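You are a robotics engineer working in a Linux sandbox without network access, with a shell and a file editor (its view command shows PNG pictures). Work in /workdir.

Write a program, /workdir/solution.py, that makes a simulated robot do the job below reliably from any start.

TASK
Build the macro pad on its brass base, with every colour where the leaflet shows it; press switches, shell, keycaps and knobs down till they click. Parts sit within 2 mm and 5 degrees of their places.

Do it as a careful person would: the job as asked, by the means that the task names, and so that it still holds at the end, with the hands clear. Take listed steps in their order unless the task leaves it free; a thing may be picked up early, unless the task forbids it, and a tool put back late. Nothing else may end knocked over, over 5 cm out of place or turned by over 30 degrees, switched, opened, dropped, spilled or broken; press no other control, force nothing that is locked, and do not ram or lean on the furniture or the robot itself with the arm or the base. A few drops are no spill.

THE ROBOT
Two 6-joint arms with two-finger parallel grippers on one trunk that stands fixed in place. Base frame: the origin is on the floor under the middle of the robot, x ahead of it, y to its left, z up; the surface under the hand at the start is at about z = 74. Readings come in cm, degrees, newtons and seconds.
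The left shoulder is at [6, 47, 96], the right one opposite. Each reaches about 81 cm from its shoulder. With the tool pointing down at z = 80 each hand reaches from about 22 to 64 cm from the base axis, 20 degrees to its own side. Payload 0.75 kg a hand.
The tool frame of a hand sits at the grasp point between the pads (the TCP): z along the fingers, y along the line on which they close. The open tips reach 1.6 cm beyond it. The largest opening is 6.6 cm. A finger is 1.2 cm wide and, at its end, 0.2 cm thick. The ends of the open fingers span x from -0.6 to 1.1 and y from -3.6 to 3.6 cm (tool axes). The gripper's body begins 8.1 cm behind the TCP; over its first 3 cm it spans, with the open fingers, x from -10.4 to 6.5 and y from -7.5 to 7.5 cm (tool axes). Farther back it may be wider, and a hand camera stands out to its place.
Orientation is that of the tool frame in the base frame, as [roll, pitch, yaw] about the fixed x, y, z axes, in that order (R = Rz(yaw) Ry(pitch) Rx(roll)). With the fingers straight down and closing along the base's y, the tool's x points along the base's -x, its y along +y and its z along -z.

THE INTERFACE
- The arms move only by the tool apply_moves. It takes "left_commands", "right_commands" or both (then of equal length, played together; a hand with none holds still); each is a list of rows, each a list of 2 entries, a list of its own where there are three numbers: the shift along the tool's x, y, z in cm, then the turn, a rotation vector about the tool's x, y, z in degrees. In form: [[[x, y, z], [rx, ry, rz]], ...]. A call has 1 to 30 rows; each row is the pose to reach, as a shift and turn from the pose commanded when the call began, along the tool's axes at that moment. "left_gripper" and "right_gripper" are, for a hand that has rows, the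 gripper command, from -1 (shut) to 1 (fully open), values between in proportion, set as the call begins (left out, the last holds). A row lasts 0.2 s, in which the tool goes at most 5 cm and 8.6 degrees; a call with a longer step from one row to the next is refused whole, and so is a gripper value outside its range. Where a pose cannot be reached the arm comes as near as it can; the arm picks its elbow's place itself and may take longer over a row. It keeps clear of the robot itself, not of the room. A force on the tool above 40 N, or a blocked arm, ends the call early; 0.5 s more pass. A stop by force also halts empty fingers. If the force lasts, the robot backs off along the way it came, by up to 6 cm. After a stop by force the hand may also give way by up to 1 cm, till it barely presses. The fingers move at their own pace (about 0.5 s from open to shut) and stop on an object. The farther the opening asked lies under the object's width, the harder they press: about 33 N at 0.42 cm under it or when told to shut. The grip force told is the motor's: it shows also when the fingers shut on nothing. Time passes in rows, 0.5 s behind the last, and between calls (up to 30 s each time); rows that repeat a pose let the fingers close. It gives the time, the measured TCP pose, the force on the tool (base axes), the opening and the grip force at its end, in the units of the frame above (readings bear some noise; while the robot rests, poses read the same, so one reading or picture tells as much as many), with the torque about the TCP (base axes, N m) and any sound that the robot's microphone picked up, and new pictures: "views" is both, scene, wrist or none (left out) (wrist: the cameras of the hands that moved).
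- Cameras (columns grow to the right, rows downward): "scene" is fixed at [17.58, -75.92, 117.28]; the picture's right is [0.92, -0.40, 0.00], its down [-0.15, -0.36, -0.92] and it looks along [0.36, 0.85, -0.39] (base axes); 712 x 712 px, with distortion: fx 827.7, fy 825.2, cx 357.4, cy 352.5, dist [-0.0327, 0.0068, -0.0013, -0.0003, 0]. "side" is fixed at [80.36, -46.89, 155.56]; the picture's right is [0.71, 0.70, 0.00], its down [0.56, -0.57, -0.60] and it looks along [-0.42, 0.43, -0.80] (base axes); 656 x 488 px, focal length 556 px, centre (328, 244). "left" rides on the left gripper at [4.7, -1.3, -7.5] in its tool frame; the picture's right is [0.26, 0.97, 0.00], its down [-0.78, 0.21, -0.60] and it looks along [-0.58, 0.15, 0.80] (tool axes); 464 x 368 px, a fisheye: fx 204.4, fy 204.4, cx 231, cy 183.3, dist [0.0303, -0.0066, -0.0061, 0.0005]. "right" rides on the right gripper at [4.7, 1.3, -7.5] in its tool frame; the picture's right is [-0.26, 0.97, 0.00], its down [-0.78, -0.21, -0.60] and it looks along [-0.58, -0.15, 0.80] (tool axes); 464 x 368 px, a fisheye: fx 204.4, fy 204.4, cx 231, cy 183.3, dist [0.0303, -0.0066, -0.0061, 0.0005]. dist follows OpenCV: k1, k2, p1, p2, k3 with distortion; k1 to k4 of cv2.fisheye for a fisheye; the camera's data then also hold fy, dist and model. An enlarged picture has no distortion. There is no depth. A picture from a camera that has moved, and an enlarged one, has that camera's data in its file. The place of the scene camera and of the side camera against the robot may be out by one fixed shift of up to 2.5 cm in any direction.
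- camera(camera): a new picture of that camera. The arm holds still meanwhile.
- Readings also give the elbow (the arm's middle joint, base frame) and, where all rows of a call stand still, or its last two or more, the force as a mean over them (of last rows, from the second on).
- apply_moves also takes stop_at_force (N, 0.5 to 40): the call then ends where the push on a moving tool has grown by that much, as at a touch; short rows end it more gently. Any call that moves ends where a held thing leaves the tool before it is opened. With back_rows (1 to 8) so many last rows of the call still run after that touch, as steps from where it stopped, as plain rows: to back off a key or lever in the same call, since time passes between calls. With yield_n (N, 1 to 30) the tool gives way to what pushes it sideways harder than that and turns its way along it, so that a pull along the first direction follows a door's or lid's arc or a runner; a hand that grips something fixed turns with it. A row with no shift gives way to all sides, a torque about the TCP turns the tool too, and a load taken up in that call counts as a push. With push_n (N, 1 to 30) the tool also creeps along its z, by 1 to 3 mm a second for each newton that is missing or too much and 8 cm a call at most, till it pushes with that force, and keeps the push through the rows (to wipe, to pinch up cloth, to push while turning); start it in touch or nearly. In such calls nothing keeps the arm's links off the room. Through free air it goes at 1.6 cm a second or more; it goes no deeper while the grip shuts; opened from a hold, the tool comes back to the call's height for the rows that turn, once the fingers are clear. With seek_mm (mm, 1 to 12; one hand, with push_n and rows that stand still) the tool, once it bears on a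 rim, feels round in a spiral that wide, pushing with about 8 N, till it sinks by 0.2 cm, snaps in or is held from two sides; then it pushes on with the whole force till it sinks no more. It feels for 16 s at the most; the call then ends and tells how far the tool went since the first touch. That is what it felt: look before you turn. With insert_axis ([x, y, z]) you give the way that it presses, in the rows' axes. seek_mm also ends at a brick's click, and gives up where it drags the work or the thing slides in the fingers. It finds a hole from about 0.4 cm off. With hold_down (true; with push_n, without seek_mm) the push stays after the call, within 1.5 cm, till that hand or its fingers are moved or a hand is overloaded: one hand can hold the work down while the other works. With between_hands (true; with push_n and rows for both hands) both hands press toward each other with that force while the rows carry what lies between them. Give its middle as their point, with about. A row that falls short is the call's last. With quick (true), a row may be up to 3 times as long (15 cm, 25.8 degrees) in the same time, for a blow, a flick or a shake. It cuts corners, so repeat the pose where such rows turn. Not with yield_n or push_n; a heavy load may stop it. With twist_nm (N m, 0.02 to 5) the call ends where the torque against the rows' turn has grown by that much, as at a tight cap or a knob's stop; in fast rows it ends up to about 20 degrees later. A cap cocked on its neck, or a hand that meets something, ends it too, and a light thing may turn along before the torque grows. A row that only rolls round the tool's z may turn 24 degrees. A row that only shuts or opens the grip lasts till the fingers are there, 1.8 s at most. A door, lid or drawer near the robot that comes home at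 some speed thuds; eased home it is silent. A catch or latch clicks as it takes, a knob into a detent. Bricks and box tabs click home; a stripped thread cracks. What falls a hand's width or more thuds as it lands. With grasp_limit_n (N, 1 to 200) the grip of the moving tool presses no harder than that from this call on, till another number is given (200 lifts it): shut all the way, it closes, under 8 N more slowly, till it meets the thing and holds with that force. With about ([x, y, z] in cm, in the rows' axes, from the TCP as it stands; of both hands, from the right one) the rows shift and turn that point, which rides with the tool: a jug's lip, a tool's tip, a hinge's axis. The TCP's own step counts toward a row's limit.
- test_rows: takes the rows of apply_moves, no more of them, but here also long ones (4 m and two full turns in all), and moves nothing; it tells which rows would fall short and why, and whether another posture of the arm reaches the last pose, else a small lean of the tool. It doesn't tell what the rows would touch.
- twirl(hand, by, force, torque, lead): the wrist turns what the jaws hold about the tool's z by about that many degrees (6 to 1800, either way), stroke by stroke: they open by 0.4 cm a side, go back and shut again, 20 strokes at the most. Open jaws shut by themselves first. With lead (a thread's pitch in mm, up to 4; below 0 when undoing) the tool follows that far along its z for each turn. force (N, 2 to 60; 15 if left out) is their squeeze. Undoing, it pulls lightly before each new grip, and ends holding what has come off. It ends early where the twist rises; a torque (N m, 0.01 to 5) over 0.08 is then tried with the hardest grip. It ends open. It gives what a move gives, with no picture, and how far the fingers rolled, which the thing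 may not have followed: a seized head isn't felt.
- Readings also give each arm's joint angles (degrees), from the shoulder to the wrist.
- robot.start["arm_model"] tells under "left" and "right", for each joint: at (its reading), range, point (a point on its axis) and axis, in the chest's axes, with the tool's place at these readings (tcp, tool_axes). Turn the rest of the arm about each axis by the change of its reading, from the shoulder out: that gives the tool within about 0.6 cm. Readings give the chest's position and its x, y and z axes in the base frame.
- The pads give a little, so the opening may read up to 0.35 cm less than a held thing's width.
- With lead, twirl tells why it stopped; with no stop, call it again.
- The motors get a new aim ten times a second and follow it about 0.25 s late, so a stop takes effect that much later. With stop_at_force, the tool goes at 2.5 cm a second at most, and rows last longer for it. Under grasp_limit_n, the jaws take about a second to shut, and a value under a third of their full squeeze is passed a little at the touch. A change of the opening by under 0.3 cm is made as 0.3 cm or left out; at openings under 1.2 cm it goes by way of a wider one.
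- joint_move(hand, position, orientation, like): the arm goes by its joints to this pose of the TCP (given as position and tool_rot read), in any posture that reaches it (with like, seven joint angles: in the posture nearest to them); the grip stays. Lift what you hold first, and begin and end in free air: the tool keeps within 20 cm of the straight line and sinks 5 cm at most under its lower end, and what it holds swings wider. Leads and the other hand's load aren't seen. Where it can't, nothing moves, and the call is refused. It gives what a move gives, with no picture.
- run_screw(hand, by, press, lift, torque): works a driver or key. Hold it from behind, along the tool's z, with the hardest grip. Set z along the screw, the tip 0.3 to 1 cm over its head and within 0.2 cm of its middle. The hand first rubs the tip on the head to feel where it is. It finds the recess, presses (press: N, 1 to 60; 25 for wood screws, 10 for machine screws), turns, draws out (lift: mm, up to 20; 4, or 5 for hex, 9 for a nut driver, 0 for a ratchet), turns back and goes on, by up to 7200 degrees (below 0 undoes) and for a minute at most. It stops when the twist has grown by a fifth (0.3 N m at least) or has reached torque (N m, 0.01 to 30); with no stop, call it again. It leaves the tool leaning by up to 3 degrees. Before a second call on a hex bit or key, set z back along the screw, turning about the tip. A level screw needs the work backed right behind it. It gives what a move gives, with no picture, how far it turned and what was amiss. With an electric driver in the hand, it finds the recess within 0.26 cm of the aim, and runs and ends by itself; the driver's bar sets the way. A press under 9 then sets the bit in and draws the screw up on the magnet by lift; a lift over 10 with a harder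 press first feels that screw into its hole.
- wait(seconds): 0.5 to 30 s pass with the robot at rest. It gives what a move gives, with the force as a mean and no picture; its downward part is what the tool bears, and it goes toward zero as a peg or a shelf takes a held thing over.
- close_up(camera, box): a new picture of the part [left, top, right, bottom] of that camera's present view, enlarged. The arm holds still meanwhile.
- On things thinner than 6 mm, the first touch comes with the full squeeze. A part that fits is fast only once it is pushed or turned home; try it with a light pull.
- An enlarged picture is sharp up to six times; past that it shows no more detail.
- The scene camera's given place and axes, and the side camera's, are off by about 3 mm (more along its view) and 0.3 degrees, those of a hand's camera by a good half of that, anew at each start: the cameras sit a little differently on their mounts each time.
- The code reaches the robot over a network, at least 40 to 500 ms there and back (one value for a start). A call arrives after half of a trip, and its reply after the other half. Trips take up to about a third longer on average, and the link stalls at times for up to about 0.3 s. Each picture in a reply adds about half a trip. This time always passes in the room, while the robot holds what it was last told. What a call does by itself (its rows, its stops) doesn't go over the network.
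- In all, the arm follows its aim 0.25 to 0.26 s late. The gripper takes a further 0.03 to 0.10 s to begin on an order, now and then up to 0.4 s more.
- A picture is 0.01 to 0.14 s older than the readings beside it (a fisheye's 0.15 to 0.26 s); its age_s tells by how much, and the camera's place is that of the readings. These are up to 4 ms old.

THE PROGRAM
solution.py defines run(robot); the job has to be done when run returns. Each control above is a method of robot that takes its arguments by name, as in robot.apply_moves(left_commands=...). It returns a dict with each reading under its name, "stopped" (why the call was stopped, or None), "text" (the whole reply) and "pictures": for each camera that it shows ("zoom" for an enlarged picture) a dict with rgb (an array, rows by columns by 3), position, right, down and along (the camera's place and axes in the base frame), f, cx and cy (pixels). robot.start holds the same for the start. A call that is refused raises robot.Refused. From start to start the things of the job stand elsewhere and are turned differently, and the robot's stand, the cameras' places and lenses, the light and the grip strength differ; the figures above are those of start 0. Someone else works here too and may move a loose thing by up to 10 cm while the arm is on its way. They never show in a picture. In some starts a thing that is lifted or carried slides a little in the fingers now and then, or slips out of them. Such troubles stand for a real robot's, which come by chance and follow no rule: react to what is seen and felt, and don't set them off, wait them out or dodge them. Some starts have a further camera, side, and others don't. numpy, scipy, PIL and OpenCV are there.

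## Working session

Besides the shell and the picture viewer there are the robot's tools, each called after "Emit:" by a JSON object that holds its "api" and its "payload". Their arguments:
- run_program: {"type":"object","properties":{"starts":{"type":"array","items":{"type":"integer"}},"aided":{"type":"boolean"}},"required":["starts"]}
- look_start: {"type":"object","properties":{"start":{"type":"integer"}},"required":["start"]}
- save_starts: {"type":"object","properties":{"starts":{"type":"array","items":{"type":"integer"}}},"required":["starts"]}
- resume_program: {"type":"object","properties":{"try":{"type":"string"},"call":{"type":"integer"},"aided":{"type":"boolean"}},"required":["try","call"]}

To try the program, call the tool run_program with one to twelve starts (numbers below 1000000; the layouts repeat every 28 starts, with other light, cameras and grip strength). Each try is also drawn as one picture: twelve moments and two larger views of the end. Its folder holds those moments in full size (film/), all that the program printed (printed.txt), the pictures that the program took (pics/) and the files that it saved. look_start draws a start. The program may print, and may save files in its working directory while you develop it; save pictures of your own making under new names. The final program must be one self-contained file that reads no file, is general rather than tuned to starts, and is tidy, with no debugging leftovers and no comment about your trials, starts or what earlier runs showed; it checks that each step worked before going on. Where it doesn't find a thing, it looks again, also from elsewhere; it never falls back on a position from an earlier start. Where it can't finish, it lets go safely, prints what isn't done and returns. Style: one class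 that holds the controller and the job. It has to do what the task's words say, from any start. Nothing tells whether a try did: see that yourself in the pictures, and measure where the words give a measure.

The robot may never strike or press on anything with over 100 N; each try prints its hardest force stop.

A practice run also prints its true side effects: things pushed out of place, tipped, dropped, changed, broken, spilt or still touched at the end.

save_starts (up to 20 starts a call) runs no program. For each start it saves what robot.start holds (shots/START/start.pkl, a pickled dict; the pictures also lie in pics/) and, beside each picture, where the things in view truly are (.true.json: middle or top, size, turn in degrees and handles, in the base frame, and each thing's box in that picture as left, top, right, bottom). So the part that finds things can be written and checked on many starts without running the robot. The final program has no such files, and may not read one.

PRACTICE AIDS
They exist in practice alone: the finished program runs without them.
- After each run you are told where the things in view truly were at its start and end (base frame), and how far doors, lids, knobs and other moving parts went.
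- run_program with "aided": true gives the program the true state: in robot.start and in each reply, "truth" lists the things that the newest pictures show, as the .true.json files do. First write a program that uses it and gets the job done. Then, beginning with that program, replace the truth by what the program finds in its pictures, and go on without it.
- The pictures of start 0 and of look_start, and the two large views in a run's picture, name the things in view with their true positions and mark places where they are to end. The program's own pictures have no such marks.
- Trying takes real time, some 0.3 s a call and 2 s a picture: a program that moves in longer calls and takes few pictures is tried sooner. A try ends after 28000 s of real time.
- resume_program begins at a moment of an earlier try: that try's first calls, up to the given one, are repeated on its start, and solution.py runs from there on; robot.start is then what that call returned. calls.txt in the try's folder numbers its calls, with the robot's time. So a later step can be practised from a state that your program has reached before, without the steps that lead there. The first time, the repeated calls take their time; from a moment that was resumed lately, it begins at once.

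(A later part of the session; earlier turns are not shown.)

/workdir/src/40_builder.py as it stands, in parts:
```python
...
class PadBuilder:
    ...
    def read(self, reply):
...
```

```bash
cd /workdir; sed -n 720,1050p src/40_builder.py; cat src/50_run.py; cat dev/hook.py; cat tmp/full.py
```

```text
    def let_go(self, hand):
        """Opens the fingers round what they hold, and lifts them clear."""
        self.relax(hand)
        thing, hand.held = hand.held, None
        pose = self.where(hand) @ hand.grip
        if thing.rest:
            self.suppose(thing, pose, 0.2, 2)
        else:
            self.suppose(thing, levelled(pose, TABLE), (0.3, 0.3, 0.02), (0.05, 0.05, 1.5))
        self.fingers(hand, min(hand.hold.opening, hand.hold.width + 0.9))
        self.rise(hand, 3)

    def drag(self, hand, thing, stops):
        """Slides the pad or a tray over the table through level poses, with all that lies on it, and looks at it there."""
        self.seize(hand, thing, self.choose_hold(hand, thing, self.holds(hand, thing), stops[-1]))
        thing.home = thing.pose if thing.home is None else thing.home
        riders = [(part, inv(thing.pose) @ part.pose) for part in self.lying() if covers(thing, part.pose[:3, 3])]
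        try:
            for stop in stops:
                self.line(hand, shifted(stop, (0, 0, 0.05)) @ inv(hand.grip), 0.9)
            beyond = shifted(stop, (*gap(self.where(hand) @ hand.grip, stop)[:2], 0.05)) @ inv(hand.grip)
            if self.posture(hand, beyond) is not None:
                self.line(hand, beyond, 0.5)
        finally:
            thing.known = False
            self.let_go(hand)
            for part, place in riders:
                self.suppose(part, thing.pose @ place, 0.4, 2)
        if thing in self.trays:
            self.rise(hand, 6, 1.5)
        self.insist(hand, thing)

    # ------------------------------------------------------------ bringing things within reach

    def move_pad(self, goal):
        """Drags the pad to a pose, passing between the trays only straight toward or away from the robot."""
        near, far = sorted((self.pad.pose[:3, 3], goal[:3, 3]), key=lambda p: p[0])
        corner = frame((near[0] + 3, far[1], TABLE), turn_of(goal))
        hand = min(self.hands, key=lambda hand: (hand.held is not None, apart(far, hand.chain.points[SHOULDER]) - hand.side))
        self.at_pad.hand = None
        self.drag(hand, self.pad, [corner, goal] if far[0] > corner[0, 3] else [goal])

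    def haul(self, tray, goal):
        """Drags a tray to a pose, and finds the parts on it before and after."""
        hand = self.hand_for(tray)
        self.search(hand, [part for part in self.parts if self.hand_for(part) is hand], tray.pose[:3, 3])
        riders = [part for part in self.lying() if covers(tray, part.pose[:3, 3])]
        try:
            self.drag(hand, tray, [goal])
        finally:
            for part in riders:
                part.known = False
        self.search(hand, riders, tray.pose[:3, 3])

    def bring_near(self, hand, part):
        """Hauls the tray under a part toward the robot till the hand reaches all that lies on it."""
        tray = self.key_tray if part.small else self.case_tray
        self.find(hand, tray)
        if not covers(tray, part.pose[:3, 3]):
            return
        way = unit(np.array([-1.0, -(tray is self.key_tray), 0]))
        places = [each.pose[:3, 3] for each in self.lying() if covers(tray, each.pose[:3, 3])]
        for length in np.arange(2, 16, 0.5):
            if max(apart(p + length * way, hand.chain.points[SHOULDER]) for p in places) < REACH - 1.5:
                break
        self.haul(tray, shifted(tray.pose, length * way))

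    def landing(self, hand):
        """A tool pose that sets the held part on the bare table, leaning so that the part is nearest to upright."""
        part = hand.held
        lean = min(LEANS, key=lambda lean: max(tilt_of(grasp((0, 0, 0), 0, lean) @ hand.grip), 15) + abs(lean) / 100)
        spots = [np.array([x, y, TABLE + 0.5]) for x in range(25, 42, 2) for y in range(-40, 0, 2)]
        for spot in sorted(spots, key=lambda p: apart(p, hand.tool[:3, 3])):
            if not any(covers(thing, spot, 4) for thing in (self.pad, *self.trays, *self.lying())):
                for turn in sorted(range(0, 360, 20), key=lambda turn: abs(wrap(turn - yaw_of(hand.tool)))):
                    goals = [grasp(spot, turn, each) for each in (lean, LEANS[0], LEANS[-1])]
                    if all(self.reaches(hand, goal) and self.room(apply(goal, BODY), part) > 0.3 for goal in goals):
                        return shifted(goals[0], (0, 0, TABLE - apply(goals[0] @ hand.grip, part.form.edges[:, :3])[:, 2].min()))
        raise Trouble(f"there is no room to set the {part.name} down")

    def fetch(self, hand, part):
        """Moves a small part that has tumbled or strayed to the bare table, and turns it toward upright on the way."""
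        self.seize(hand, part, self.choose_hold(hand, part, self.rescues(part)))
        hand.source = self.corrected(hand, self.landing(hand), -1) @ hand.grip
        self.put_down(hand)

    def ready_pad(self, hand):
        """Sees to it that both hands reach the pad, and that this one has had a good look at it."""
        if hand.held and not hand.held.small and not (self.pad.known and self.at_pad.hand is hand):
            self.put_down(hand)
        self.find(hand, self.pad)
        if not all(self.reaches(self.hand_for(part), self.over(part, (0, 0, part.tips))) for part in self.parts):
            self.move_pad(WORKPLACE)
        if self.at_pad.hand is not hand:
            self.park(self.other(hand))
            for height in (9, 4):
                goal = self.pad.pose @ grasp((0, 0, self.pad.top + height), 90 + 90 * hand.side)
                self.travel(hand, goal, opening=None if hand.held else OPEN)
                self.insist(hand, self.pad)
            self.at_pad.hand = hand
            self.copy_error(hand, self.at_pad)

    # ------------------------------------------------------------ building

    def over(self, part, tips):
        """Tool pose with the fingertips at a point of a part that is in its place."""
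        return self.pad.pose @ part.place @ grasp(tips, 90 + 90 * self.hand_for(part).side)

    def pick(self, hand, part):
        def hold():
            self.find(hand, part)
            return self.choose_hold(hand, part, self.holds(hand, part), WORKPLACE @ part.place)

        if hold() is None and tilt_of(part.pose) < UPRIGHT:
            self.bring_near(hand, part)
        for _ in range(4):
            if part.small and hold() is None:
                self.fetch(hand, part)
        self.seize(hand, part, hold())
        self.lift(hand)
        self.measure_grip(hand)

    @staticmethod
    def overreach(hand):
        """How much farther down the held part the fingertips are than they should be."""
        return hand.held.tips - apply(inv(hand.grip), TIP)[2]

    def insert(self, hand, part):
        """Carries the held part over its place on the pad and lets it down as far as it slides."""
        def goal(height=0.0):
            return shifted(self.pad.pose @ (AIM if part.small else frame()) @ part.place @ inv(hand.grip), (0, 0, height))

        self.park(self.other(hand))
        self.copy_error(self.at_pad, hand)
        self.travel(hand, goal(part.entry + 2.3) if part.small else goal(3.7) @ frame((0, 4.5 * hand.side, 0)))
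        self.measure_grip(hand)
        self.insist(hand, self.pad)
        if apart(self.where(hand)[:3, 3], goal()[:3, 3]) > 0.8:
            self.line(hand, goal(4.5), 0.6)
        if not part.small:
            self.align(hand, goal(), 3.0, 0.1, 0.5)
        self.lower(hand, goal(), part.entry + 0.9, 0.12)
        self.measure_grip(hand)
        self.measure(hand, self.pad, wary=False)
        self.align(hand, goal(), part.entry + 0.1, 0.04, 0.25)
        for size in (0, 1, 1.6):
            if size:
                self.stir(hand, size)
                self.measure_grip(hand)
                self.loosen(self.pad, 0.25, 1.2)
                if part.small:
                    self.measure(hand, self.pad, wary=False)
            height = self.lower(hand, goal(), 0.15 * (part.kind == "switch"), 0.2, 0.5, 0.16 if part.small else 0.4)
            aside = np.hypot(*gap(self.where(hand) @ hand.grip, self.pad.pose @ part.place)[:2])
            if height < part.free + np.clip(self.overreach(hand), 0, 0.15) and aside < 0.24:
                return
        raise Trouble(f"the {part.name} doesn't slide into its place")

    def press(self, hand, part, most):
        """Presses ever harder till a click is heard."""
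        for force in range(8, most + 1, 6):
            if not part.clicked:
                self.bear(hand, force)

    def tap(self, hand, part):
        """Presses a part that lies in its place with the shut fingertips."""
        self.mating, goal = part, self.over(part, part.button)
        if np.linalg.norm(gap(self.where(hand), shifted(goal, (0, 0, 2)))[:3]) > 1:
            self.line(hand, shifted(goal, (0, 0, 2)), 0.6)
        self.fingers(hand, 0, grasp_limit_n=200)
        self.lower(hand, goal, 0.55)
        self.lower(hand, goal, 0, 0.2)
        self.press(hand, part, 20)
        self.relax(hand)
        self.rise(hand, 3)

    def sits(self, hand, part):
        """Looks at the pad and at a part on it. Tells whether the part lies in its place, pressed home or not."""
        part.known = False
        self.loosen(self.pad, 0.15, 0.7)
        bare, self.pad.form = self.pad.form, shape(self.pad.form, moved(part.form, part.place))
        try:
            whole = self.measure(hand, self.pad, wary=False)
        finally:
            self.pad.form = bare
        part.known = self.measure(hand, part)
        if self.at_pad.hand is hand:
            self.copy_error(hand, self.at_pad)
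        return part.known and self.in_place(part, part.pose) and (whole or part.small)

    def in_place(self, part, pose, within=0.2):
        off = inv(self.pad.pose @ part.place) @ pose
        straight = tilt_of(off) < (7 if part.small else 2.5) and (abs(yaw_of(off)) < 5 or not part.period)
        return straight and np.hypot(*off[:2, 3]) < within and off[2, 3] < 0.45

    def lies_ready(self, hand, part):
        """Whether a part that isn't held lies in its place already."""
        self.find(hand, part)
        if apart(part.pose[:3, 3], (self.pad.pose @ part.place)[:3, 3]) > 1:
            return False
        self.travel(hand, self.over(part, (0, 0, part.top + 2)), opening=OPEN)
        return self.sits(hand, part)

    def lay(self, hand, part):
        """Takes a part and lays it in its place. It is pressed in the same go, unless the fingers are in its way."""
        if not hand.held and covers(self.pad, part.pose[:3, 3]):
            self.pick(hand, part)
        self.ready_pad(hand)
        if not hand.held:
            self.pick(hand, part)
        if self.overreach(hand) > 0.35 or tilt_of(DOWN @ hand.grip) > 25:
            self.put_down(hand)
            raise Trouble(f"the {part.name} was gripped too low or askew")
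        self.mating = part
        self.insert(hand, part)
        if part.kind != "switch":
            self.press(hand, part, 20 if part.button else 8)
        if part.button and not part.clicked:
            self.measure_grip(hand)
            if not self.in_place(part, self.where(hand) @ hand.grip, 0.26):
                raise Trouble(f"the {part.name} doesn't go down")
        self.let_go(hand)
        if not self.sits(hand, part) and not part.clicked:
            raise Trouble(f"the {part.name} doesn't lie in its place")

    def assemble(self, part):
        """Puts a part in its place on the pad, and presses it till it clicks if it is one that does."""
        hand = self.hand_for(part)
        if not part.clicked and (hand.held or not self.lies_ready(hand, part)):
            self.lay(hand, part)
        if part.button and not part.clicked:
            self.tap(hand, part)
        if part.button and not part.clicked:
            raise Trouble(f"the {part.name} hasn't clicked")
        self.pad.form = shape(self.pad.form, moved(part.form, part.place))
        if not part.small:
            self.pad.colour, self.pad.face = part.colour, part.seat + part.face
        self.pad.top = max(self.pad.top, part.seat + part.top)
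        self.parts.remove(part)
        part.known = False

    # ------------------------------------------------------------ the whole job

    def put_down(self, hand):
        """Lays the held part back where it was taken from."""
        part = hand.held
        goal = self.corrected(hand, hand.source @ inv(hand.grip))
        self.travel(hand, shifted(goal, (0, 0, 2.5)))
        self.align(hand, goal, 0.8, 0.05, 0.3)
        self.lower(hand, goal, 0, 0.2)
        self.let_go(hand)
        part.known = False

    def recover(self, keep=False):
        """Gets both hands into free air after a mishap. A part that is still held is kept or laid back."""
        for hand in self.hands:
            thing = hand.held
            if thing and (thing.clicked or not thing.rest or hand.opening < hand.hold.width - 0.4):
                self.let_go(hand)
                thing.known = False
            elif self.where(hand)[2, 3] < TRAVEL - 1:
                self.relax(hand)
                if not thing:
                    self.fingers(hand, min(hand.opening + 1, OPEN))
            self.lift(hand)
            if hand.adrift:
                self.jump(hand, self.where(hand))
            if hand.held and not keep:
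                self.put_down(hand)

    def persist(self, step, *arguments):
        """Tries a step till it works, with a fresh grip on every other try. Tells whether it did."""
        for attempt in range(TRIES):
            try:
                if attempt:
                    self.recover(keep=attempt % 2 == 1)
                step(*arguments)
                return True
            except Exception as trouble:
                print(f"Try {attempt + 1}: {trouble}.")
        if step != self.recover:
            self.persist(self.recover)
        return False

    def wake(self):
        """Brings each hand to its own side, the one that is farther over first."""
        for hand in sorted(self.hands, key=lambda hand: -hand.side * hand.tool[1, 3]):
            self.jump(hand, self.parking(hand))
            self.find_fingers(hand)

    def survey(self):
        self.find(self.left, self.pad)
        for hand, tray in zip(self.hands, self.trays):
            parts = [part for part in self.parts if self.hand_for(part) is hand]
            self.search(hand, parts + [tray], self.pad.pose[:3, 3] + (3, 26 * hand.side, 0))
            tray.home = tray.pose

    def put_back(self, thing):
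        """Sees to it that the pad or a tray stands where it was found."""
        def astray():
            off = inv(thing.home) @ thing.pose
            return np.hypot(*off[:2, 3]) > 2.5 or abs(yaw_of(off)) > 15

        if thing.home is None:
            return
        thing.known &= thing is self.pad
        self.find(self.hand_for(thing), thing)
        if astray() and thing is self.pad:
            self.move_pad(thing.home)
        elif astray():
            self.haul(thing, thing.home)
        if astray():
            raise Trouble(f"the {thing.name} isn't back in its place")

    def run(self):
        going = self.persist(self.wake) and self.persist(self.survey)
        while going and self.parts:
            going = self.persist(self.assemble, self.parts[0])
        undone = [f"fitting the {part.name}" for part in self.parts]
        undone += [f"putting the {thing.name} back" for thing in (*self.trays, self.pad)
                   if not self.persist(self.put_back, thing)]
        for hand in self.hands:
            self.persist(self.park, hand)
        print("Not done: " + ", ".join(undone) + "." if undone else "The macro pad is built.")
def run(robot):
    PadBuilder(robot).run()


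import pickle, time, traceback
np.set_printoptions(precision=2,suppress=True,linewidth=220)
LOG=open('log.txt','w',buffering=1)
def say(*a): print(*a,file=LOG)
def draw(v,items,others=(),k=1):
    im=cv2.resize(v.rgb[...,::-1],None,fx=k,fy=k,interpolation=cv2.INTER_CUBIC)
    for i,(form,pose) in enumerate(items):
        s=seen_edges(v,form,pose,list(others)+[it for j,it in enumerate(items) if j!=i],4.0)
        for p in s.pixels: cv2.circle(im,tuple(np.round(((p+.5)*k-.5)*16).astype(int)),14,[(0,0,255),(255,0,255),(255,255,0)][i%3],-1,cv2.LINE_AA,4)
    return im
def p6(T): return np.r_[T[:3,3],turn_of(T@frame(turn=(0,0,-yaw_of(T))))[:2],yaw_of(T)]
class Dev(PadBuilder):
    def __init__(s,robot):
        s.n=0; s.truth={}; s.shots=0; s.t=0; s.log=[]; s.pics=0; s.depth=0; s.ctx=[]
        super().__init__(robot); s.note(robot.start)
    def note(s,r):
        held=[h.held.name for h in s.hands if h.held]
        for t in r.get('truth') or []:
            o=s.truth.get(t['name']); s.truth[t['name']]=t
            if o and 'size' in t and np.linalg.norm(np.subtract(o['centre'],t['centre']))>.45 and not any(all(w in t['name'].split() for w in n.split()) for n in held):
                say('   MOVED',s.n,t['name'],o['centre'],o['yaw'],'->',t['centre'],t['yaw'],'tilt',t['tilt'],t['foot_top_z'])
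        s.t=r.get('t',s.t)
    def call(s,control,**k):
        s.n+=1; r=super().call(control,**k); s.note(r)
        if 'left_position' in r:
            for h in s.hands: h.force=np.array(r[h.name+'_ft_force'])
            s.log.append((s.n,control,[(x.joints,x.force,x.tool,x.command) for x in s.hands]))
        for line in r['text'].split('\n'):
            if line.startswith('heard'): say('   SOUND',s.n,line[:200])
        if r.get('stopped'): say('   STOPPED',s.n,r['stopped'])
        return r
    def trd(s,name):
        for k,t in s.truth.items():
            if all(w in k.split() for w in name.split()): return t
    def true(s,name):
        t=s.trd(name); return frame((*t['centre'][:2],t['foot_top_z'][0]),(0,0,t['yaw'])) if t else None
    def err(s,thing):
        t=s.trd(thing.name)
        if not t: return ''
        return f"err {(p6(thing.pose)-p6(s.true(thing.name)))[[0,1,2,5]]} tilt {tilt_of(thing.pose):.1f}/{t['tilt']}"
    def picture(s,hand,box=None):
        v=super().picture(hand,box); s.pics+=1; v.index=s.pics; return v
    def match(s,hand,thing,views,guesses,doubt,others,*a):
        pose=guesses[0]; t=time.process_time(); f=super().match(hand,thing,views,guesses,doubt,others,*a); s.shots+=1; t=time.process_time()-t
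        if views:
            ims=[cv2.resize(draw(v,[(thing.form,f.pose)],others),(464,464)) for v in views]; cv2.imwrite(f'v{s.shots:03d}_m.jpg',np.hstack(ims),[cv2.IMWRITE_JPEG_QUALITY,85])
            pickle.dump(dict(views=[{k:x for k,x in vars(v).items() if k not in('rgb','slopes')} for v in views],form=thing.form if thing.kind=='base' else None,pose=pose,doubt=doubt,others=[p for _,p in others],opening=hand.opening,held=hand.held and hand.held.name,white=hand.white,found=f,name=thing.name,ctx=s.ctx[-1],true=s.trd(thing.name)),open(f'f{s.shots:03d}.pkl','wb'))
        say('  '*s.depth+f'[{s.n}] v{s.shots} {s.ctx[-1]} {thing.name}',p6(f.pose),'d',gap(pose,f.pose),f'{f.score:.2f} e{f.evidence:.0f} {t:.1f}s','' if f.ok else 'NO'); return f
    def lower(s,hand,goal,*a,**k):
        n=s.n; z=super().lower(hand,goal,*a,**k); say('  '*s.depth+f'[{s.n}] lower {s.n-n} {a}',gap(goal,s.where(hand)),hand.force,hand.opening); return z
    def bear(s,hand,force):
        z=hand.tool[2,3]; super().bear(hand,force); say('  '*s.depth+f'[{s.n}] bear {force} dz {hand.tool[2,3]-z:.2f}',hand.force,hand.opening)
    def keep(s,tag):
        d={k:v for k,v in vars(s).items() if k not in('robot','log')}
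        for x in s.hands: x.eye.slopes=None
        pickle.dump(d,open(f'state_{s.n}.pkl','wb')); say(f'== {tag}: call {s.n} t {s.t:.0f}')
def traced(name,loud):
    inner=getattr(PadBuilder,name)
    def f(s,*a,**k):
        thing=next((x for x in a if hasattr(x,'kind')),None)
        if name in('assemble','put_back'): s.keep(name+' '+thing.name)
        if loud: say('  '*s.depth+f'[{s.n}] > {name}',*[x.name for x in a if hasattr(x,'name')],*[x for x in a if isinstance(x,np.ndarray) and x.ndim==1],*[f'hold {p6(x.grip@frame(TIP)@inv(DOWN))} cost {x.cost:.2f}' for x in a if hasattr(x,'cost')])
        s.depth+=loud; s.ctx.append(name)
        try: r=inner(s,*a,**k)
        except Exception as e:
            if not getattr(e,'told',0): e.told=1; say('  '*s.depth+f'[{s.n}] TROUBLE in {name}: {e}','' if type(e) is Trouble else traceback.format_exc())
            raise
        finally: s.depth-=loud; s.ctx.pop()
        if name in('confirm','measure') and r: say('  '*s.depth+'   ',s.err(thing),'hand',a[0].error)
        if name=='seize': say('  '*s.depth+'    grip',a[0].opening,a[0].force)
        if name=='sits':
            A,B=s.true('base'),s.true(thing.name)
            say('  '*s.depth+'    SITS',r,*([p6(inv(A@thing.place)@B)[[0,1,2,5]],s.trd(thing.name)['tilt']] if A is not None and B is not None else []))
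        return r
    setattr(Dev,name,f)
for n in 'assemble put_back fetch track_down look_out seize drag haul insert tap recover let_go stir put_down lies_ready ready_pad'.split():
    if hasattr(PadBuilder,n): traced(n,1)
for n in 'examine confirm measure measure_grip sits pick search'.split(): traced(n,0)
def resumed(robot,path):
    b=Dev.__new__(Dev); vars(b).update(pickle.load(open('/workdir/runs/'+path+'.pkl','rb'))); b.robot=robot; b.log=[]; b.pics=0; b.mating=None; b.read(robot.start)
    for t,new in zip(b.things,things_of_the_job()):
        for k,v in vars(new).items():
            if not hasattr(t,k) or (t is not b.pad and (k in KINDS[t.kind] or k in('form','place'))): setattr(t,k,v)
    return b
def guarded(b,f):
    try: f()
    except Exception: say(traceback.format_exc()); print(traceback.format_exc()[-300:])
    finally: say('END',b.n,'t',b.t,'pics',b.pics,'cpu',time.process_time()); pickle.dump(b.log,open('joints.pkl','wb'))
def run(robot):
    b=Dev(robot); guarded(b,b.run)
```

```bash
cd /workdir
cat lg.sh; grep -n "TROUBLE\|STOPPED\|MOVED\|== assemble" runs/050_start251/log.txt | cut -c1-170 | sed -n 1,80p
```

```text
#!/bin/bash
# lg.sh run_start from to : log lines between two call numbers
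d=$(ls -d /workdir/runs/*$1* | tail -1)
awk -v a=$2 -v b=$3 '{ if (match($0,/\[[0-9]+\]/)) n=substr($0,RSTART+1,RLENGTH-2)+0; if (n>=a && n<=b) print }' $d/log.txt | grep -v "${4:-MOVED}" | sed -e 's/^ *//' -e 's/  */ /g' -e 's/\[ /[/g' -e 's/ \]/]/g' | cut -c1-170
47:== assemble green board: call 35 t 35
102:== assemble silver plate: call 124 t 190
115:   MOVED 138 silver pad plate [68.1, 31.4, 75.4] -90.0 -> [59.7, 31.5, 75.5] -90.0 tilt 0 [75.2, 75.7]
116:   MOVED 138 cream pad shell [47.9, 30.9, 76.2] 122.0 -> [39.5, 31.1, 76.2] 122.0 tilt 2 [75.2, 77.2]
179:== assemble teal switch: call 217 t 330
198:   MOVED 238 teal pad switch [61.3, -26.0, 75.8] -89.0 -> [54.7, -32.3, 75.9] -87.0 tilt 0 [74.9, 76.8]
199:   MOVED 238 orange pad switch [61.0, -13.4, 75.8] -88.0 -> [54.0, -19.7, 75.9] -87.0 tilt 0 [75.0, 76.8]
200:   MOVED 238 purple pad switch [61.4, -30.2, 75.8] -89.0 -> [54.9, -36.5, 75.8] -87.0 tilt 0 [74.9, 76.8]
201:   MOVED 238 pink pad switch [61.1, -17.6, 75.8] -88.0 -> [54.3, -23.9, 75.9] -87.0 tilt 0 [75.0, 76.8]
202:   MOVED 238 white pad switch [61.2, -21.8, 75.8] -89.0 -> [54.5, -28.1, 75.9] -87.0 tilt 0 [75.0, 76.8]
203:   MOVED 238 red pad keycap [56.2, -17.5, 75.0] -89.0 -> [49.4, -24.0, 75.1] -87.0 tilt 0 [74.5, 75.7]
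204:   MOVED 238 yellow pad keycap [56.6, -30.7, 75.0] -89.0 -> [50.1, -37.1, 75.0] -87.0 tilt 0 [74.4, 75.6]
205:   MOVED 238 green pad keycap [56.3, -21.9, 75.0] -89.0 -> [49.6, -28.4, 75.1] -87.0 tilt 0 [74.5, 75.6]
206:   MOVED 238 blue pad keycap [56.1, -13.1, 75.0] -88.0 -> [49.2, -19.6, 75.1] -87.0 tilt 0 [74.5, 75.7]
207:   MOVED 238 grey pad keycap [56.4, -26.3, 75.0] -88.0 -> [49.8, -32.7, 75.0] -87.0 tilt 0 [74.5, 75.6]
208:   MOVED 238 gold pad knob [51.4, -25.5, 75.1] -88.0 -> [44.7, -32.1, 75.2] -87.0 tilt 0 [74.5, 76.0]
209:   MOVED 238 silver pad knob [51.2, -18.5, 75.1] -89.0 -> [44.4, -25.1, 75.3] -87.0 tilt 0 [74.5, 76.0]
283:== assemble orange switch: call 354 t 553
326:== assemble purple switch: call 409 t 639
372:== assemble pink switch: call 489 t 773
416:== assemble white switch: call 546 t 863
428:   STOPPED 560 stopped in row 1 (right hand): the force on the tool passed its limit at 40 N (the readings are from after the stop); the commanded pose is now the mea
429:    [560] TROUBLE in seize: stopped in row 1 (right hand): the force on the tool passed its limit at 40 N (the readings are from after the stop); the commanded pose i
431:== assemble white switch: call 564 t 893
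447:   STOPPED 586 stopped in row 11 (right hand): the held thing left the tool; the commanded pose is now the measured one
448:    [586] TROUBLE in insert: stopped in row 11 (right hand): the held thing left the tool; the commanded pose is now the measured one 
451:== assemble white switch: call 590 t 934
471:   STOPPED 614 stopped in row 4 (right hand): the force on the tool passed its limit at 41 N (the readings are from after the stop); the commanded pose is now the mea
472:    [614] TROUBLE in seize: stopped in row 4 (right hand): the force on the tool passed its limit at 41 N (the readings are from after the stop); the commanded pose i
474:== assemble white switch: call 618 t 1019
483:    [627] TROUBLE in seize: the white switch isn't where it was 
485:== assemble white switch: call 630 t 1037
506:   MOVED 656 red pad keycap [48.6, -24.2, 75.0] -87.0 -> [49.1, -23.8, 75.0] -88.0 tilt 0 [74.4, 75.5]
507:   MOVED 656 green pad keycap [48.8, -28.6, 75.0] -87.0 -> [49.2, -28.2, 75.0] -87.0 tilt 0 [74.4, 75.5]
508:   MOVED 656 blue pad keycap [48.4, -19.8, 75.0] -86.0 -> [48.9, -19.5, 75.0] -87.0 tilt 0 [74.4, 75.5]
509:   MOVED 656 gold pad knob [44.2, -32.3, 75.1] -87.0 -> [44.5, -31.9, 75.1] -88.0 tilt 0 [74.4, 75.9]
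510:   MOVED 656 silver pad knob [43.4, -25.4, 75.1] -87.0 -> [43.8, -25.0, 75.1] -88.0 tilt 0 [74.4, 75.9]
511:   MOVED 656 black key parts tray [48.8, -28.6, 74.7] -87.0 -> [49.2, -28.2, 74.7] -88.0 tilt 0 [74.0, 75.4]
542:== assemble cream shell: call 713 t 1213
585:== assemble red keycap: call 780 t 1332
628:== assemble yellow keycap: call 853 t 1461
663:== assemble green keycap: call 901 t 1541
698:== assemble blue keycap: call 949 t 1617
734:== assemble grey keycap: call 994 t 1687
768:== assemble gold knob: call 1041 t 1762
813:== assemble silver knob: call 1097 t 1854
903:   MOVED 1233 green pad board [28.0, -3.7, 76.7] -90.0 -> [30.6, 4.7, 76.8] -91.0 tilt 0 [75.5, 78.0]
904:   MOVED 1233 silver pad plate [28.1, -3.7, 76.0] -90.0 -> [30.6, 4.7, 76.0] -91.0 tilt 0 [75.7, 76.3]
905:   MOVED 1233 cream pad shell [28.1, -3.7, 75.9] -90.0 -> [30.6, 4.7, 76.0] -91.0 tilt 0 [75.2, 76.8]
906:   MOVED 1233 teal pad switch [28.0, 2.7, 76.3] -89.0 -> [30.7, 11.1, 76.4] -91.0 tilt 0 [75.5, 77.3]
907:   MOVED 1233 orange pad switch [28.0, 0.8, 76.3] -89.0 -> [30.7, 9.2, 76.4] -90.0 tilt 0 [75.5, 77.3]
908:   MOVED 1233 purple pad switch [28.0, -1.1, 76.3] -90.0 -> [30.6, 7.2, 76.4] -91.0 tilt 0 [75.5, 77.3]
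909:   MOVED 1233 pink pad switch [28.0, -3.0, 76.3] -90.0 -> [30.6, 5.3, 76.4] -91.0 tilt 0 [75.4, 77.3]
910:   MOVED 1233 white pad switch [28.1, -4.9, 76.3] 90.0 -> [30.6, 3.4, 76.3] 89.0 tilt 0 [75.4, 77.3]
911:   MOVED 1233 red pad keycap [28.0, 2.7, 77.3] -90.0 -> [30.7, 11.1, 77.4] -92.0 tilt 0 [76.8, 78.0]
912:   MOVED 1233 yellow pad keycap [28.0, 0.8, 77.3] -89.0 -> [30.7, 9.1, 77.4] -91.0 tilt 0 [76.8, 78.0]
913:   MOVED 1233 green pad keycap [28.0, -1.1, 77.3] -90.0 -> [30.6, 7.2, 77.4] -92.0 tilt 0 [76.8, 78.0]
914:   MOVED 1233 blue pad keycap [28.0, -3.0, 77.3] -90.0 -> [30.6, 5.3, 77.4] -91.0 tilt 0 [76.8, 78.0]
915:   MOVED 1233 grey pad keycap [28.1, -4.9, 77.3] -90.0 -> [30.6, 3.4, 77.4] -91.0 tilt 0 [76.8, 77.9]
916:   MOVED 1233 gold pad knob [28.1, -7.6, 77.6] -85.0 -> [30.5, 0.8, 77.6] -87.0 tilt 0 [76.9, 78.4]
917:   MOVED 1233 silver pad knob [28.1, -10.4, 77.6] -86.0 -> [30.5, -2.0, 77.6] -87.0 tilt 0 [76.9, 78.4]
918:   MOVED 1234 green pad board [30.6, 4.7, 76.8] -91.0 -> [52.6, 4.5, 76.7] -93.0 tilt 0 [75.5, 77.9]
919:   MOVED 1234 silver pad plate [30.6, 4.7, 76.0] -91.0 -> [52.6, 4.5, 76.0] -93.0 tilt 0 [75.7, 76.2]
920:   MOVED 1234 cream pad shell [30.6, 4.7, 76.0] -91.0 -> [52.6, 4.5, 76.0] -93.0 tilt 0 [75.2, 76.7]
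921:   MOVED 1234 teal pad switch [30.7, 11.1, 76.4] -91.0 -> [52.9, 10.9, 76.3] -92.0 tilt 0 [75.4, 77.2]
922:   MOVED 1234 orange pad switch [30.7, 9.2, 76.4] -90.0 -> [52.8, 9.0, 76.3] -92.0 tilt 0 [75.4, 77.2]
923:   MOVED 1234 purple pad switch [30.6, 7.2, 76.4] -91.0 -> [52.7, 7.1, 76.3] -93.0 tilt 0 [75.4, 77.2]
924:   MOVED 1234 pink pad switch [30.6, 5.3, 76.4] -91.0 -> [52.6, 5.2, 76.3] -93.0 tilt 0 [75.4, 77.2]
925:   MOVED 1234 white pad switch [30.6, 3.4, 76.3] 89.0 -> [52.5, 3.3, 76.3] 87.0 tilt 0 [75.4, 77.2]
926:   MOVED 1234 red pad keycap [30.7, 11.1, 77.4] -92.0 -> [52.9, 10.9, 77.3] -93.0 tilt 0 [76.8, 77.9]
927:   MOVED 1234 yellow pad keycap [30.7, 9.1, 77.4] -91.0 -> [52.8, 9.0, 77.3] -92.0 tilt 0 [76.8, 77.9]
928:   MOVED 1234 green pad keycap [30.6, 7.2, 77.4] -92.0 -> [52.7, 7.1, 77.3] -93.0 tilt 0 [76.8, 77.9]
929:   MOVED 1234 blue pad keycap [30.6, 5.3, 77.4] -91.0 -> [52.6, 5.2, 77.3] -93.0 tilt 0 [76.8, 77.9]
930:   MOVED 1234 grey pad keycap [30.6, 3.4, 77.4] -91.0 -> [52.5, 3.3, 77.3] -93.0 tilt 0 [76.8, 77.9]
931:   MOVED 1234 gold pad knob [30.5, 0.8, 77.6] -87.0 -> [52.4, 0.6, 77.6] -88.0 tilt 0 [76.9, 78.4]
932:   MOVED 1234 silver pad knob [30.5, -2.0, 77.6] -87.0 -> [52.3, -2.2, 77.6] -89.0 tilt 0 [76.9, 78.4]
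933:   MOVED 1235 green pad board [52.6, 4.5, 76.7] -93.0 -> [53.5, 4.6, 76.7] -93.0 tilt 0 [75.5, 77.9]
934:   MOVED 1235 silver pad plate [52.6, 4.5, 76.0] -93.0 -> [53.5, 4.6, 75.9] -93.0 tilt 0 [75.7, 76.2]
935:   MOVED 1235 cream pad shell [52.6, 4.5, 76.0] -93.0 -> [53.5, 4.6, 75.9] -93.0 tilt 0 [75.2, 76.7]
936:   MOVED 1235 teal pad switch [52.9, 10.9, 76.3] -92.0 -> [53.9, 11.0, 76.3] -93.0 tilt 0 [75.4, 77.2]
```

```bash
cd /workdir; ./lg.sh 050_start251 546 660; python3 - <<'E'
import glob
f=glob.glob('/workdir/runs/050_start251/calls.txt')[0]
for l in open(f).read().splitlines()[556:563]: print(l[:200])
E
```

```text
[546] > assemble white switch
[546] > lies_ready right white switch
[546] > ready_pad right
[546] > seize right white switch hold [0. 0. 0.38 0. 0. 0.] cost -0.25
[550] v167 measure white switch [53.93 -27.91 75.29 -0.37 -0.63 -87.47] d [-0.09 -0.05 -0.38 -0.05 -0.43 0.28] 0.60 e153 0.1s 
[550] v168 measure white switch [53.93 -27.91 75.28 -0.43 -0.72 -87.46] d [0. 0. -0.01 -0.06 -0.08 0.01] 0.60 e153 0.3s 
err [0.07 0.41 0.54 -0.58] tilt 0.6/0 hand [0.07 0.79 -0.07 -2.71 -0.64 1.78]
[554] lower 4 (np.float64(1.7400000000000002), 0.2) [0.02 -0.08 1.67 -0.21 0.57 -0.03] [-2.5 -0.8 0.9] 2.79
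[555] v169 measure white switch [53.95 -27.87 75.41 -0.07 -0.56 -87.65] d [-0.01 0.01 -0.03 0.26 -0.08 -0.08] 0.52 e141 0.0s 
err [0.06 0.42 0.53 -0.6] tilt 0.5/0 hand [0.07 0.79 -0.06 -2.76 -0.54 1.81]
[559] lower 4 (0, 0.08) [0.05 0.06 0.06 -0.34 0.84 0.13] [-4.7 -1.2 -0.1] 2.79
STOPPED 560 stopped in row 1 (right hand): the force on the tool passed its limit at 40 N (the readings are from after the stop); the commanded pose is now the measured o
[560] TROUBLE in seize: stopped in row 1 (right hand): the force on the tool passed its limit at 40 N (the readings are from after the stop); the commanded pose is now th
[560] > recover
== assemble white switch: call 564 t 893
[564] > assemble white switch
[564] > lies_ready right white switch
[564] > ready_pad right
[564] > seize right white switch hold [0. 0. 0.38 0. 0. 0.] cost -0.24
[567] v170 measure white switch [53.93 -27.99 75.46 -0.43 -0.57 -87.42] d [-0.03 -0.11 0.04 -0.24 -0.09 0.18] 0.61 e159 0.1s 
[567] v171 measure white switch [53.93 -28. 75.48 -0.88 -0.67 -87.45] d [0. -0.01 0.01 -0.45 -0.1 -0.03] 0.61 e160 0.4s 
err [0.03 0.43 0.53 -0.45] tilt 0.6/0 hand [0.08 0.79 -0.08 -2.63 -0.57 1.79]
[570] lower 3 (np.float64(1.7400000000000002), 0.2) [0. -0.13 1.79 -0.23 0.47 -0.15] [-3. -0.8 1.] 2.76
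[571] v172 measure white switch [53.97 -27.96 75.4 -0.11 -0.54 -87.53] d [0.05 0.01 -0.03 0.14 -0.02 -0.07] 0.53 e145 0.0s 
err [0.05 0.43 0.53 -0.49] tilt 0.7/0 hand [0.05 0.79 -0.06 -2.71 -0.66 1.81]
[578] lower 7 (0, 0.08) [0.07 0. -0.23 -0.02 -0.03 0.22] [0.1 -0.4 -0.5] 2.76
[582] lower 3 (0, 0.08) [-0.02 0.02 -0.01 -0.13 0.45 -0.08] [-4.5 -1.7 0.4] 2.76
grip 1.36 [-1.3 0. 5.7]
[585] v173 measure_grip white switch [54.03 -27.98 76.91 -3.66 -3.8 -87.03] d [0.01 -0.01 0.04 -3.24 -4.07 0.51] 0.43 e83 0.1s 
[585] > insert right white switch
STOPPED 586 stopped in row 11 (right hand): the held thing left the tool; the commanded pose is now the measured one
[586] TROUBLE in insert: stopped in row 11 (right hand): the held thing left the tool; the commanded pose is now the measured one 
[586] > recover
[586] > let_go right
== assemble white switch: call 590 t 934
[590] > assemble white switch
[590] > lies_ready right white switch
[590] > track_down right white switch [38.99 -10.05 76.71]
[590] > look_out right [38.99 -10.05 74.]
[592] > look_out right [43.28 -24.74 74.]
[595] v174 examine white switch [43.12 -25. 77.5 99.59 97.03 -138.5] d [-0. 0. 0. -0.01 -0.28 -0.02] 0.18 e-15 0.2s NO
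[595] > look_out right [28.33 -6.54 74.]
[598] v175 examine white switch [31.08 -5.77 76.6 -135.03 -22.83 -165.44] d [0.01 0.01 -0.03 1.11 0.04 0.4] 0.35 e25 0.2s 
[599] v176 examine white switch [28.25 -10.1 78.24 130.62 -17.27 167.15] d [-0.04 -0.25 0.19 -1.01 0.93 -0.31] 0.29 e11 0.2s NO
[599] > look_out right [28.33 -9.4 74.]
[602] v177 examine white switch [26.25 -10.66 74.86 1.18 39.55 -177.33] d [-0. 0.03 -0.16 0.13 0.39 0.04] 0.32 e24 0.1s NO
[603] v178 examine white switch [29.01 -9.04 73.4 5.19 -4.82 -89.54] d [0.01 0.01 -0.04 0.25 0.01 -0.03] 0.52 e92 0.0s 
[603] > seize right white switch hold [0. 0. 0.73 0. 0. 0.] cost 0.35
[606] v179 measure white switch [28.89 -8.72 73.45 5.7 -4.37 -89.6] d [-0.11 0.32 0.05 0.51 0.46 -0.01] 0.39 e58 0.2s 
[606] v180 measure white switch [28.67 -8.8 73.82 11.42 6.23 -88.71] d [-0.23 -0.08 0.37 5.72 10.38 2.44] 0.40 e69 0.3s 
err [-17.19 6.45 -0.17 -38.62] tilt 7.2/32 hand [0.04 0.75 -0.23 -2.83 -0.74 1.83]
[611] lower 5 (np.float64(1.7400000000000002), 0.2) [0.04 0.03 1.96 0.08 0.06 -0.11] [-4.4 -5.2 13.6] 2.73
[612] v181 measure white switch [28.92 -8.63 73.43 6.42 -4.48 -89.43] d [0.01 0.12 0.01 0.76 -0.07 0.18] 0.32 e32 0.1s 
err [-17.19 6.52 -0.18 -38.48] tilt 7.9/32 hand [0.03 0.71 -0.24 -2.72 -0.91 1.82]
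STOPPED 614 stopped in row 4 (right hand): the force on the tool passed its limit at 41 N (the readings are from after the stop); the commanded pose is now the measured o
[614] TROUBLE in seize: stopped in row 4 (right hand): the force on the tool passed its limit at 41 N (the readings are from after the stop); the commanded pose is now th
[614] > recover
== assemble white switch: call 618 t 1019
[618] > assemble white switch
[618] > lies_ready right white switch
[618] > seize right white switch hold [0. 0. 0.73 0. 0. 0.] cost 0.34
[621] v182 measure white switch [28.95 -8.73 73.45 6.8 -4.43 -89.29] d [0.04 -0.05 0.03 0.25 0.01 0.18] 0.35 e42 0.2s 
[621] v183 measure white switch [29. -8.69 73.46 8.63 -9.63 -89.79] d [0.05 0.04 0.01 1.9 -5.1 -1.19] 0.40 e62 0.5s 
err [-17.1 6.51 -0.14 -38.79] tilt 12.9/32 hand [0.03 0.71 -0.24 -2.72 -0.91 1.82]
[626] lower 5 (np.float64(1.7400000000000002), 0.2) [0.12 0.05 1.96 -0.26 -0.05 0.1] [-1. -4.4 11.2] 2.76
[627] v184 measure white switch [29.01 -8.61 73.51 8.89 -9.03 -89.63] d [0.01 0.08 0.06 0.23 0.57 0.25] 0.24 e-3 0.1s NO
[627] TROUBLE in seize: the white switch isn't where it was 
[627] > recover
== assemble white switch: call 630 t 1037
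[630] > assemble white switch
[630] > lies_ready right white switch
[630] > track_down right white switch [29. -8.69 73.46]
[630] > look_out right [29. -8.69 74.]
[633] > look_out right [43.17 -24.81 74.]
[636] v185 examine white switch [43.59 -25.1 76.62 140.79 21.76 -174.79] d [0.02 0.02 -0.07 0.23 -1.21 0.06] 0.15 e-24 0.2s NO
[636] > look_out right [28.35 -6.48 74.]
[639] v186 examine white switch [28.62 -6.48 75.05 -157.31 9.11 -5.45] d [0.02 0.02 -0.06 -0.01 1.39 0.49] 0.47 e67 0.0s 
[640] v187 examine white switch [26.88 -8.45 77.35 -164.97 -11.36 -174.88] d [0. 0. -0.02 0.28 0.13 0.03] 0.31 e19 0.2s 
[640] > look_out right [45.64 -14.67 74.]
[643] v188 examine white switch [45.95 -14.54 74.28 24.9 20.45 128.53] d [0. -0. -0.01 -0.15 0.09 0.13] 0.48 e80 0.1s 
[643] > ready_pad right
[643] > seize right white switch hold [0. 0. 0.38 0. 0. 0.] cost 0.12
[646] v189 measure white switch [46.49 -14.23 74.74 26.37 19.54 128.72] d [0.53 0.3 0.46 1.4 -0.82 -0.78] 0.41 e75 0.1s 
[646] v190 measure white switch [46.49 -14.23 74.76 26.72 19.53 128.75] d [0. 0. 0.02 0.34 0.01 -0.11] 0.42 e77 0.4s 
err [0.13 0.9 0.76 179.9] tilt 32.1/32 hand [-0.2 0.74 -0.59 -3.42 -0.19 2.47]
[649] lower 3 (np.float64(1.7400000000000002), 0.2) [-0.01 -0.01 1.8 0.26 -0.5 0.1] [-1.3 -0.9 0.8] 2.79
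[650] v191 measure white switch [46.26 -14.31 74.36 25.37 19.67 128.82] d [0.03 -0.01 -0. 0.13 -0.14 -0.2] 0.39 e74 0.2s 
err [0.15 0.88 0.75 179.95] tilt 31.9/32 hand [-0.2 0.75 -0.59 -3.65 -0.19 2.59]
[655] lower 5 (0, 0.08) [-0.02 0.2 0.38 0.7 -0.43 -0.55] [0.7 -0.8 13.7] 2.85
grip 1.21 [-5.1 -0.1 9.8]
[658] v192 measure_grip white switch [46.28 -14.3 76.92 27.19 21.11 128.68] d [0.03 0.29 -0.02 2.64 1.42 -0.33] 0.31 e22 0.3s 
[658] v193 measure_grip white switch [46.29 -14.29 76.92 27.38 20.97 128.81] d [0.03 0.29 -0.02 2.85 1.25 -0.37] 0.31 e25 0.5s 
[658] > insert right white switch
557 882.6 s apply_moves
558 884.3 s apply_moves
559 886.1 s apply_moves
560 887.0 s apply_moves
561 888.4 s apply_moves
562 889.9 s apply_moves
563 891.9 s apply_moves
```

```bash
cd /workdir; grep -n "TROUBLE\|STOPPED\|== assemble" runs/050_start257/log.txt | cut -c1-150 | sed -n 8,30p; grep -n "TROUBLE\|STOPPED\|== assemble" runs/050_start260/log.txt | cut -c1-150 | sed -n 6,30p
```

```text
415:== assemble cream shell: call 635 t 1155
457:== assemble red keycap: call 703 t 1279
496:  [784] TROUBLE in assemble: the red keycap doesn't go down 
498:== assemble red keycap: call 786 t 1444
506:  [808] TROUBLE in assemble: the red keycap was gripped too low or askew 
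508:== assemble red keycap: call 811 t 1495
549:== assemble yellow keycap: call 871 t 1613
584:== assemble green keycap: call 915 t 1695
619:== assemble blue keycap: call 959 t 1775
657:== assemble grey keycap: call 1019 t 1884
697:== assemble gold knob: call 1073 t 1984
731:== assemble silver knob: call 1120 t 2070
344:== assemble pink switch: call 460 t 737
392:== assemble white switch: call 533 t 859
431:    [581] TROUBLE in insert: the white switch doesn't slide into its place 
433:== assemble white switch: call 583 t 946
460:    [616] TROUBLE in insert: the white switch doesn't slide into its place 
468:== assemble white switch: call 643 t 1050
562:== assemble cream shell: call 792 t 1427
609:== assemble red keycap: call 856 t 1535
654:== assemble yellow keycap: call 914 t 1641
689:    [961] TROUBLE in insert: the yellow keycap doesn't slide into its place 
691:== assemble yellow keycap: call 963 t 1729
719:== assemble green keycap: call 996 t 1775
754:== assemble blue keycap: call 1043 t 1852
788:== assemble grey keycap: call 1087 t 1921
827:== assemble gold knob: call 1141 t 2010
871:== assemble silver knob: call 1203 t 2113
```

```bash
cd /workdir; ./lg.sh 050_start257 725 871 | cut -c1-150
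```

```text
[725] v172 measure_grip red keycap [50.06 -24.52 76.98 -0.76 0.31 -89.43] d [0.02 0.06 0.02 -0.25 0.32 0.33] 0.80 e126 0.1s 
[725] > insert right red keycap
[727] v173 measure_grip red keycap [28.46 3.75 80.32 0.24 0.14 -86.19] d [0. 0. -0.01 0.01 0.1 0.13] 0.79 e126 0.1s 
[729] v174 measure brass base [28.74 -2.6 73.98 0.06 -0.02 -86.4] d [-0.14 0.09 -0.02 0.06 -0.06 -0.46] 0.65 e696 0.3s 
[729] v175 measure brass base [28.74 -2.6 73.98 -0.02 -0.16 -86.43] d [0.01 -0. 0. -0.08 -0.15 -0.03] 0.65 e699 2.1s 
err [-0.13 0.22 -0. -0.7] tilt 0.0/0 hand [-0.23 0.04 0.09 4.14 0.35 -2.83]
[733] lower 4 (1.6, 0.12) [0. 0.07 1.53 -0.36 0.29 -0.05] [-1.1 -3.5 0.3] 1.7
[734] v176 measure_grip red keycap [28.37 3.71 78.28 -0.34 0.22 -85.85] d [0. 0. -0. 0.02 -0.12 -0.1] 0.78 e124 0.1s 
[736] v177 measure brass base [28.87 -2.68 74. -0.14 -0. -85.71] d [0. -0. 0. -0.14 -0.04 -0.01] 0.64 e615 0.2s 
err [-0.13 0.22 -0. -0.7] tilt 0.0/0 hand [-0.23 0.03 0.1 4.21 0.28 -2.82]
[743] lower 7 (0.7999999999999999, 0.04) [-0.11 -0.32 0.37 -1.96 0.68 0.25] [-0.7 -2.2 0.3] 1.7
[750] lower 6 (0.7999999999999999, 0.04) [0.03 0.05 0.3 -1.37 0.63 0.02] [0.9 2.9 0.9] 1.7
[758] lower 7 (0.7999999999999999, 0.04) [-0.08 0.16 0.57 -1.59 0.82 0.03] [-1.7 -3.8 2.] 1.7
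[766] lower 7 (0.7999999999999999, 0.04) [-0.05 0. 0.52 -1.67 0.7 0.24] [-1.4 -1.7 0.8] 1.7
[774] lower 7 (0.7999999999999999, 0.04) [-0.13 0.07 0.56 -2.11 0.99 -0.04] [-2.8 -3.3 0.2] 1.7
[780] lower 6 (0.0, 0.2, 0.5, 0.16) [-0.06 0.05 0.15 -1.59 0.62 -0.17] [-1.4 -2.5 8.1] 1.73
[781] bear 8 dz 0.00 [1. 0.5 14.9] 1.73
[782] bear 14 dz -0.10 [0.7 2. 18.1] 1.73
[783] bear 20 dz -0.24 [2.8 5. 21.1] 1.73
[784] v178 measure_grip red keycap [28.31 3.57 77.17 2.59 -7.63 -85.72] d [0.04 0.07 0.59 4.28 -8.49 0.1] 0.72 e114 0.1s 
[784] TROUBLE in assemble: the red keycap doesn't go down 
[784] > recover
== assemble red keycap: call 786 t 1444
[786] > assemble red keycap
[786] > ready_pad right
[786] > put_down right
[795] lower 8 (0.8, 0.05) [0.01 0.02 0.49 0.06 0.04 0.09] [-0.9 0.1 -0.7] 1.73
[801] lower 5 (0.8, 0.05) [-0.03 -0.02 0.6 0.05 0.14 -0.02] [-0.6 0.1 1.1] 1.73
[805] lower 4 (0, 0.2) [0.12 0.04 0.35 -0.04 0.13 0.08] [2. 1.5 14.6] 1.73
[805] > let_go right
[808] TROUBLE in assemble: the red keycap was gripped too low or askew 
[808] > recover
== assemble red keycap: call 811 t 1495
[811] > assemble red keycap
[811] > lies_ready right red keycap
[811] > track_down right red keycap [50.22 -24.52 75.25]
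[811] > look_out right [50.22 -24.52 74.]
[813] > look_out right [50.35 -24.52 74.]
[816] v179 examine red keycap [49.92 -24.36 74.67 -0.03 0.68 -92.72] d [-0. 0. 0. 0.02 0.01 0.04] 0.86 e90 0.1s 
[816] > ready_pad right
[816] > seize right red keycap hold [0. 0. 0.22 0. 0. 0.] cost -0.24
[819] v180 measure red keycap [50.07 -24.62 74.63 -0.54 0.32 -92.56] d [0.14 -0.26 -0.04 -0.5 -0.36 0.16] 0.84 e121 0.1s 
[819] v181 measure red keycap [50.07 -24.62 74.63 -0.65 0.21 -92.57] d [0. -0. -0. -0.11 -0.11 -0.] 0.84 e122 0.3s 
err [-0.16 0.13 0.26 0.38] tilt 0.6/0 hand [-0.25 0.07 0.12 4.37 0.29 -2.87]
[824] lower 5 (np.float64(1.5550000000000002), 0.2) [-0.08 -0.01 1.51 -0.11 0.25 -0.16] [-1.8 -1. 0.4] 3.17
[825] v182 measure red keycap [50.07 -24.59 74.66 -0.41 0.54 -92.43] d [0.03 -0.02 0. -0.04 0.11 0.19] 0.82 e136 0.1s 
err [-0.13 0.11 0.25 0.48] tilt 0.6/0 hand [-0.26 0.08 0.11 4.13 0.12 -2.91]
[828] lower 3 (0, 0.08) [-0.07 -0.02 0.07 0.03 0.05 0.09] [-2.1 -1.6 0.7] 3.17
grip 1.7 [-1.4 0. 3.2]
[831] v183 measure_grip red keycap [50.05 -24.42 76.97 -0.61 0.3 -92.27] d [0.04 0.09 -0.01 -0.16 0.27 0.35] 0.80 e124 0.1s 
[831] > insert right red keycap
[833] v184 measure_grip red keycap [28.4 3.56 80.1 0.14 0.34 -85.77] d [-0. 0. -0.02 -0.01 0.32 0.23] 0.79 e121 0.1s 
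[835] v185 measure brass base [28.78 -2.62 73.99 0.06 -0.17 -85.99] d [-0.1 0.06 -0.01 0.07 -0.21 -0.29] 0.64 e683 0.3s 
[835] v186 measure brass base [28.8 -2.62 73.98 0.06 -0.71 -86.01] d [0.02 0. -0.01 -0. -0.54 -0.02] 0.65 e693 2.4s 
err [-0.13 0.22 -0. -0.57] tilt 0.0/0 hand [-0.21 0.05 0.09 4.32 0.37 -2.73]
[840] lower 5 (1.6, 0.12) [0.06 0.04 1.63 -0.84 0.29 -0.06] [-1.4 -3.5 0.7] 1.7
[841] v187 measure_grip red keycap [28.42 3.67 78.39 -0.83 0.14 -85.78] d [0.01 0. -0.01 0.01 -0.19 -0.14] 0.80 e123 0.1s 
[843] v188 measure brass base [28.88 -2.65 73.99 -0.09 -0.19 -85.62] d [0.01 0.03 -0.01 -0.09 -0.23 -0.04] 0.62 e603 0.3s 
err [-0.13 0.22 -0. -0.58] tilt 0.0/0 hand [-0.21 0.03 0.11 4.5 0.41 -2.71]
[849] lower 6 (0.7999999999999999, 0.04) [-0.02 0.07 0.29 -0.78 0.17 -0.08] [-2.2 -4.3 -0.2] 1.7
[854] lower 4 (0.7999999999999999, 0.04) [-0. 0.06 0.42 -1.41 0.53 -0.04] [-0.4 -1.4 1.2] 1.7
[859] lower 4 (0.7999999999999999, 0.04) [-0.01 0.01 0.71 -1.3 0.44 -0.05] [-1.5 -3.8 0.5] 1.7
[863] lower 4 (0.0, 0.2, 0.5, 0.16) [0.06 0.14 0.04 -1.1 0.55 -0.06] [0.9 1.2 8.9] 1.7
[864] bear 8 dz -0.02 [0.1 0. 14.2] 1.7
SOUND 865 heard: snap
[865] bear 14 dz -0.18 [1.2 1.7 16.2] 1.73
[865] > let_go right
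[870] v189 measure brass base [28.87 -2.62 74.01 -0.25 -0.12 -85.74] d [0. 0.06 0.01 -0.25 -0.16 -0.16] 0.67 e740 0.3s 
err [-0.14 0.29 -0. -0.71] tilt 0.0/0 hand [-0.21 0.02 0.11 4.67 0.31 -2.69]
[871] v190 measure red keycap [28.36 3.77 76.74 -0.65 0.85 -86.1] d [-0.07 0.01 -0.09 0.68 -0.04 -0.38] 0.81 e110 0.1s 
[871] v191 measure red keycap [28.36 3.77 76.74 -0.64 0.85 -86.1] d [0. 0. -0. 0.01 0. -0.] 0.81 e110 0.4s 
err [-0.03 0.27 -0.06 -0.1] tilt 1.1/0 hand [-0.19 0.01 0.12 4.67 0.31 -2.69]
SITS True [-0.03 -0.04 0.04 -1.] 0
== assemble yellow keycap: call 871 t 1613
[871] > assemble yellow keycap
[871] > lies_ready right yellow keycap
[871] > ready_pad right
[871] > seize right yellow keycap hold [0. 0. 0.22 0. 0. 0.] cost -0.24
```

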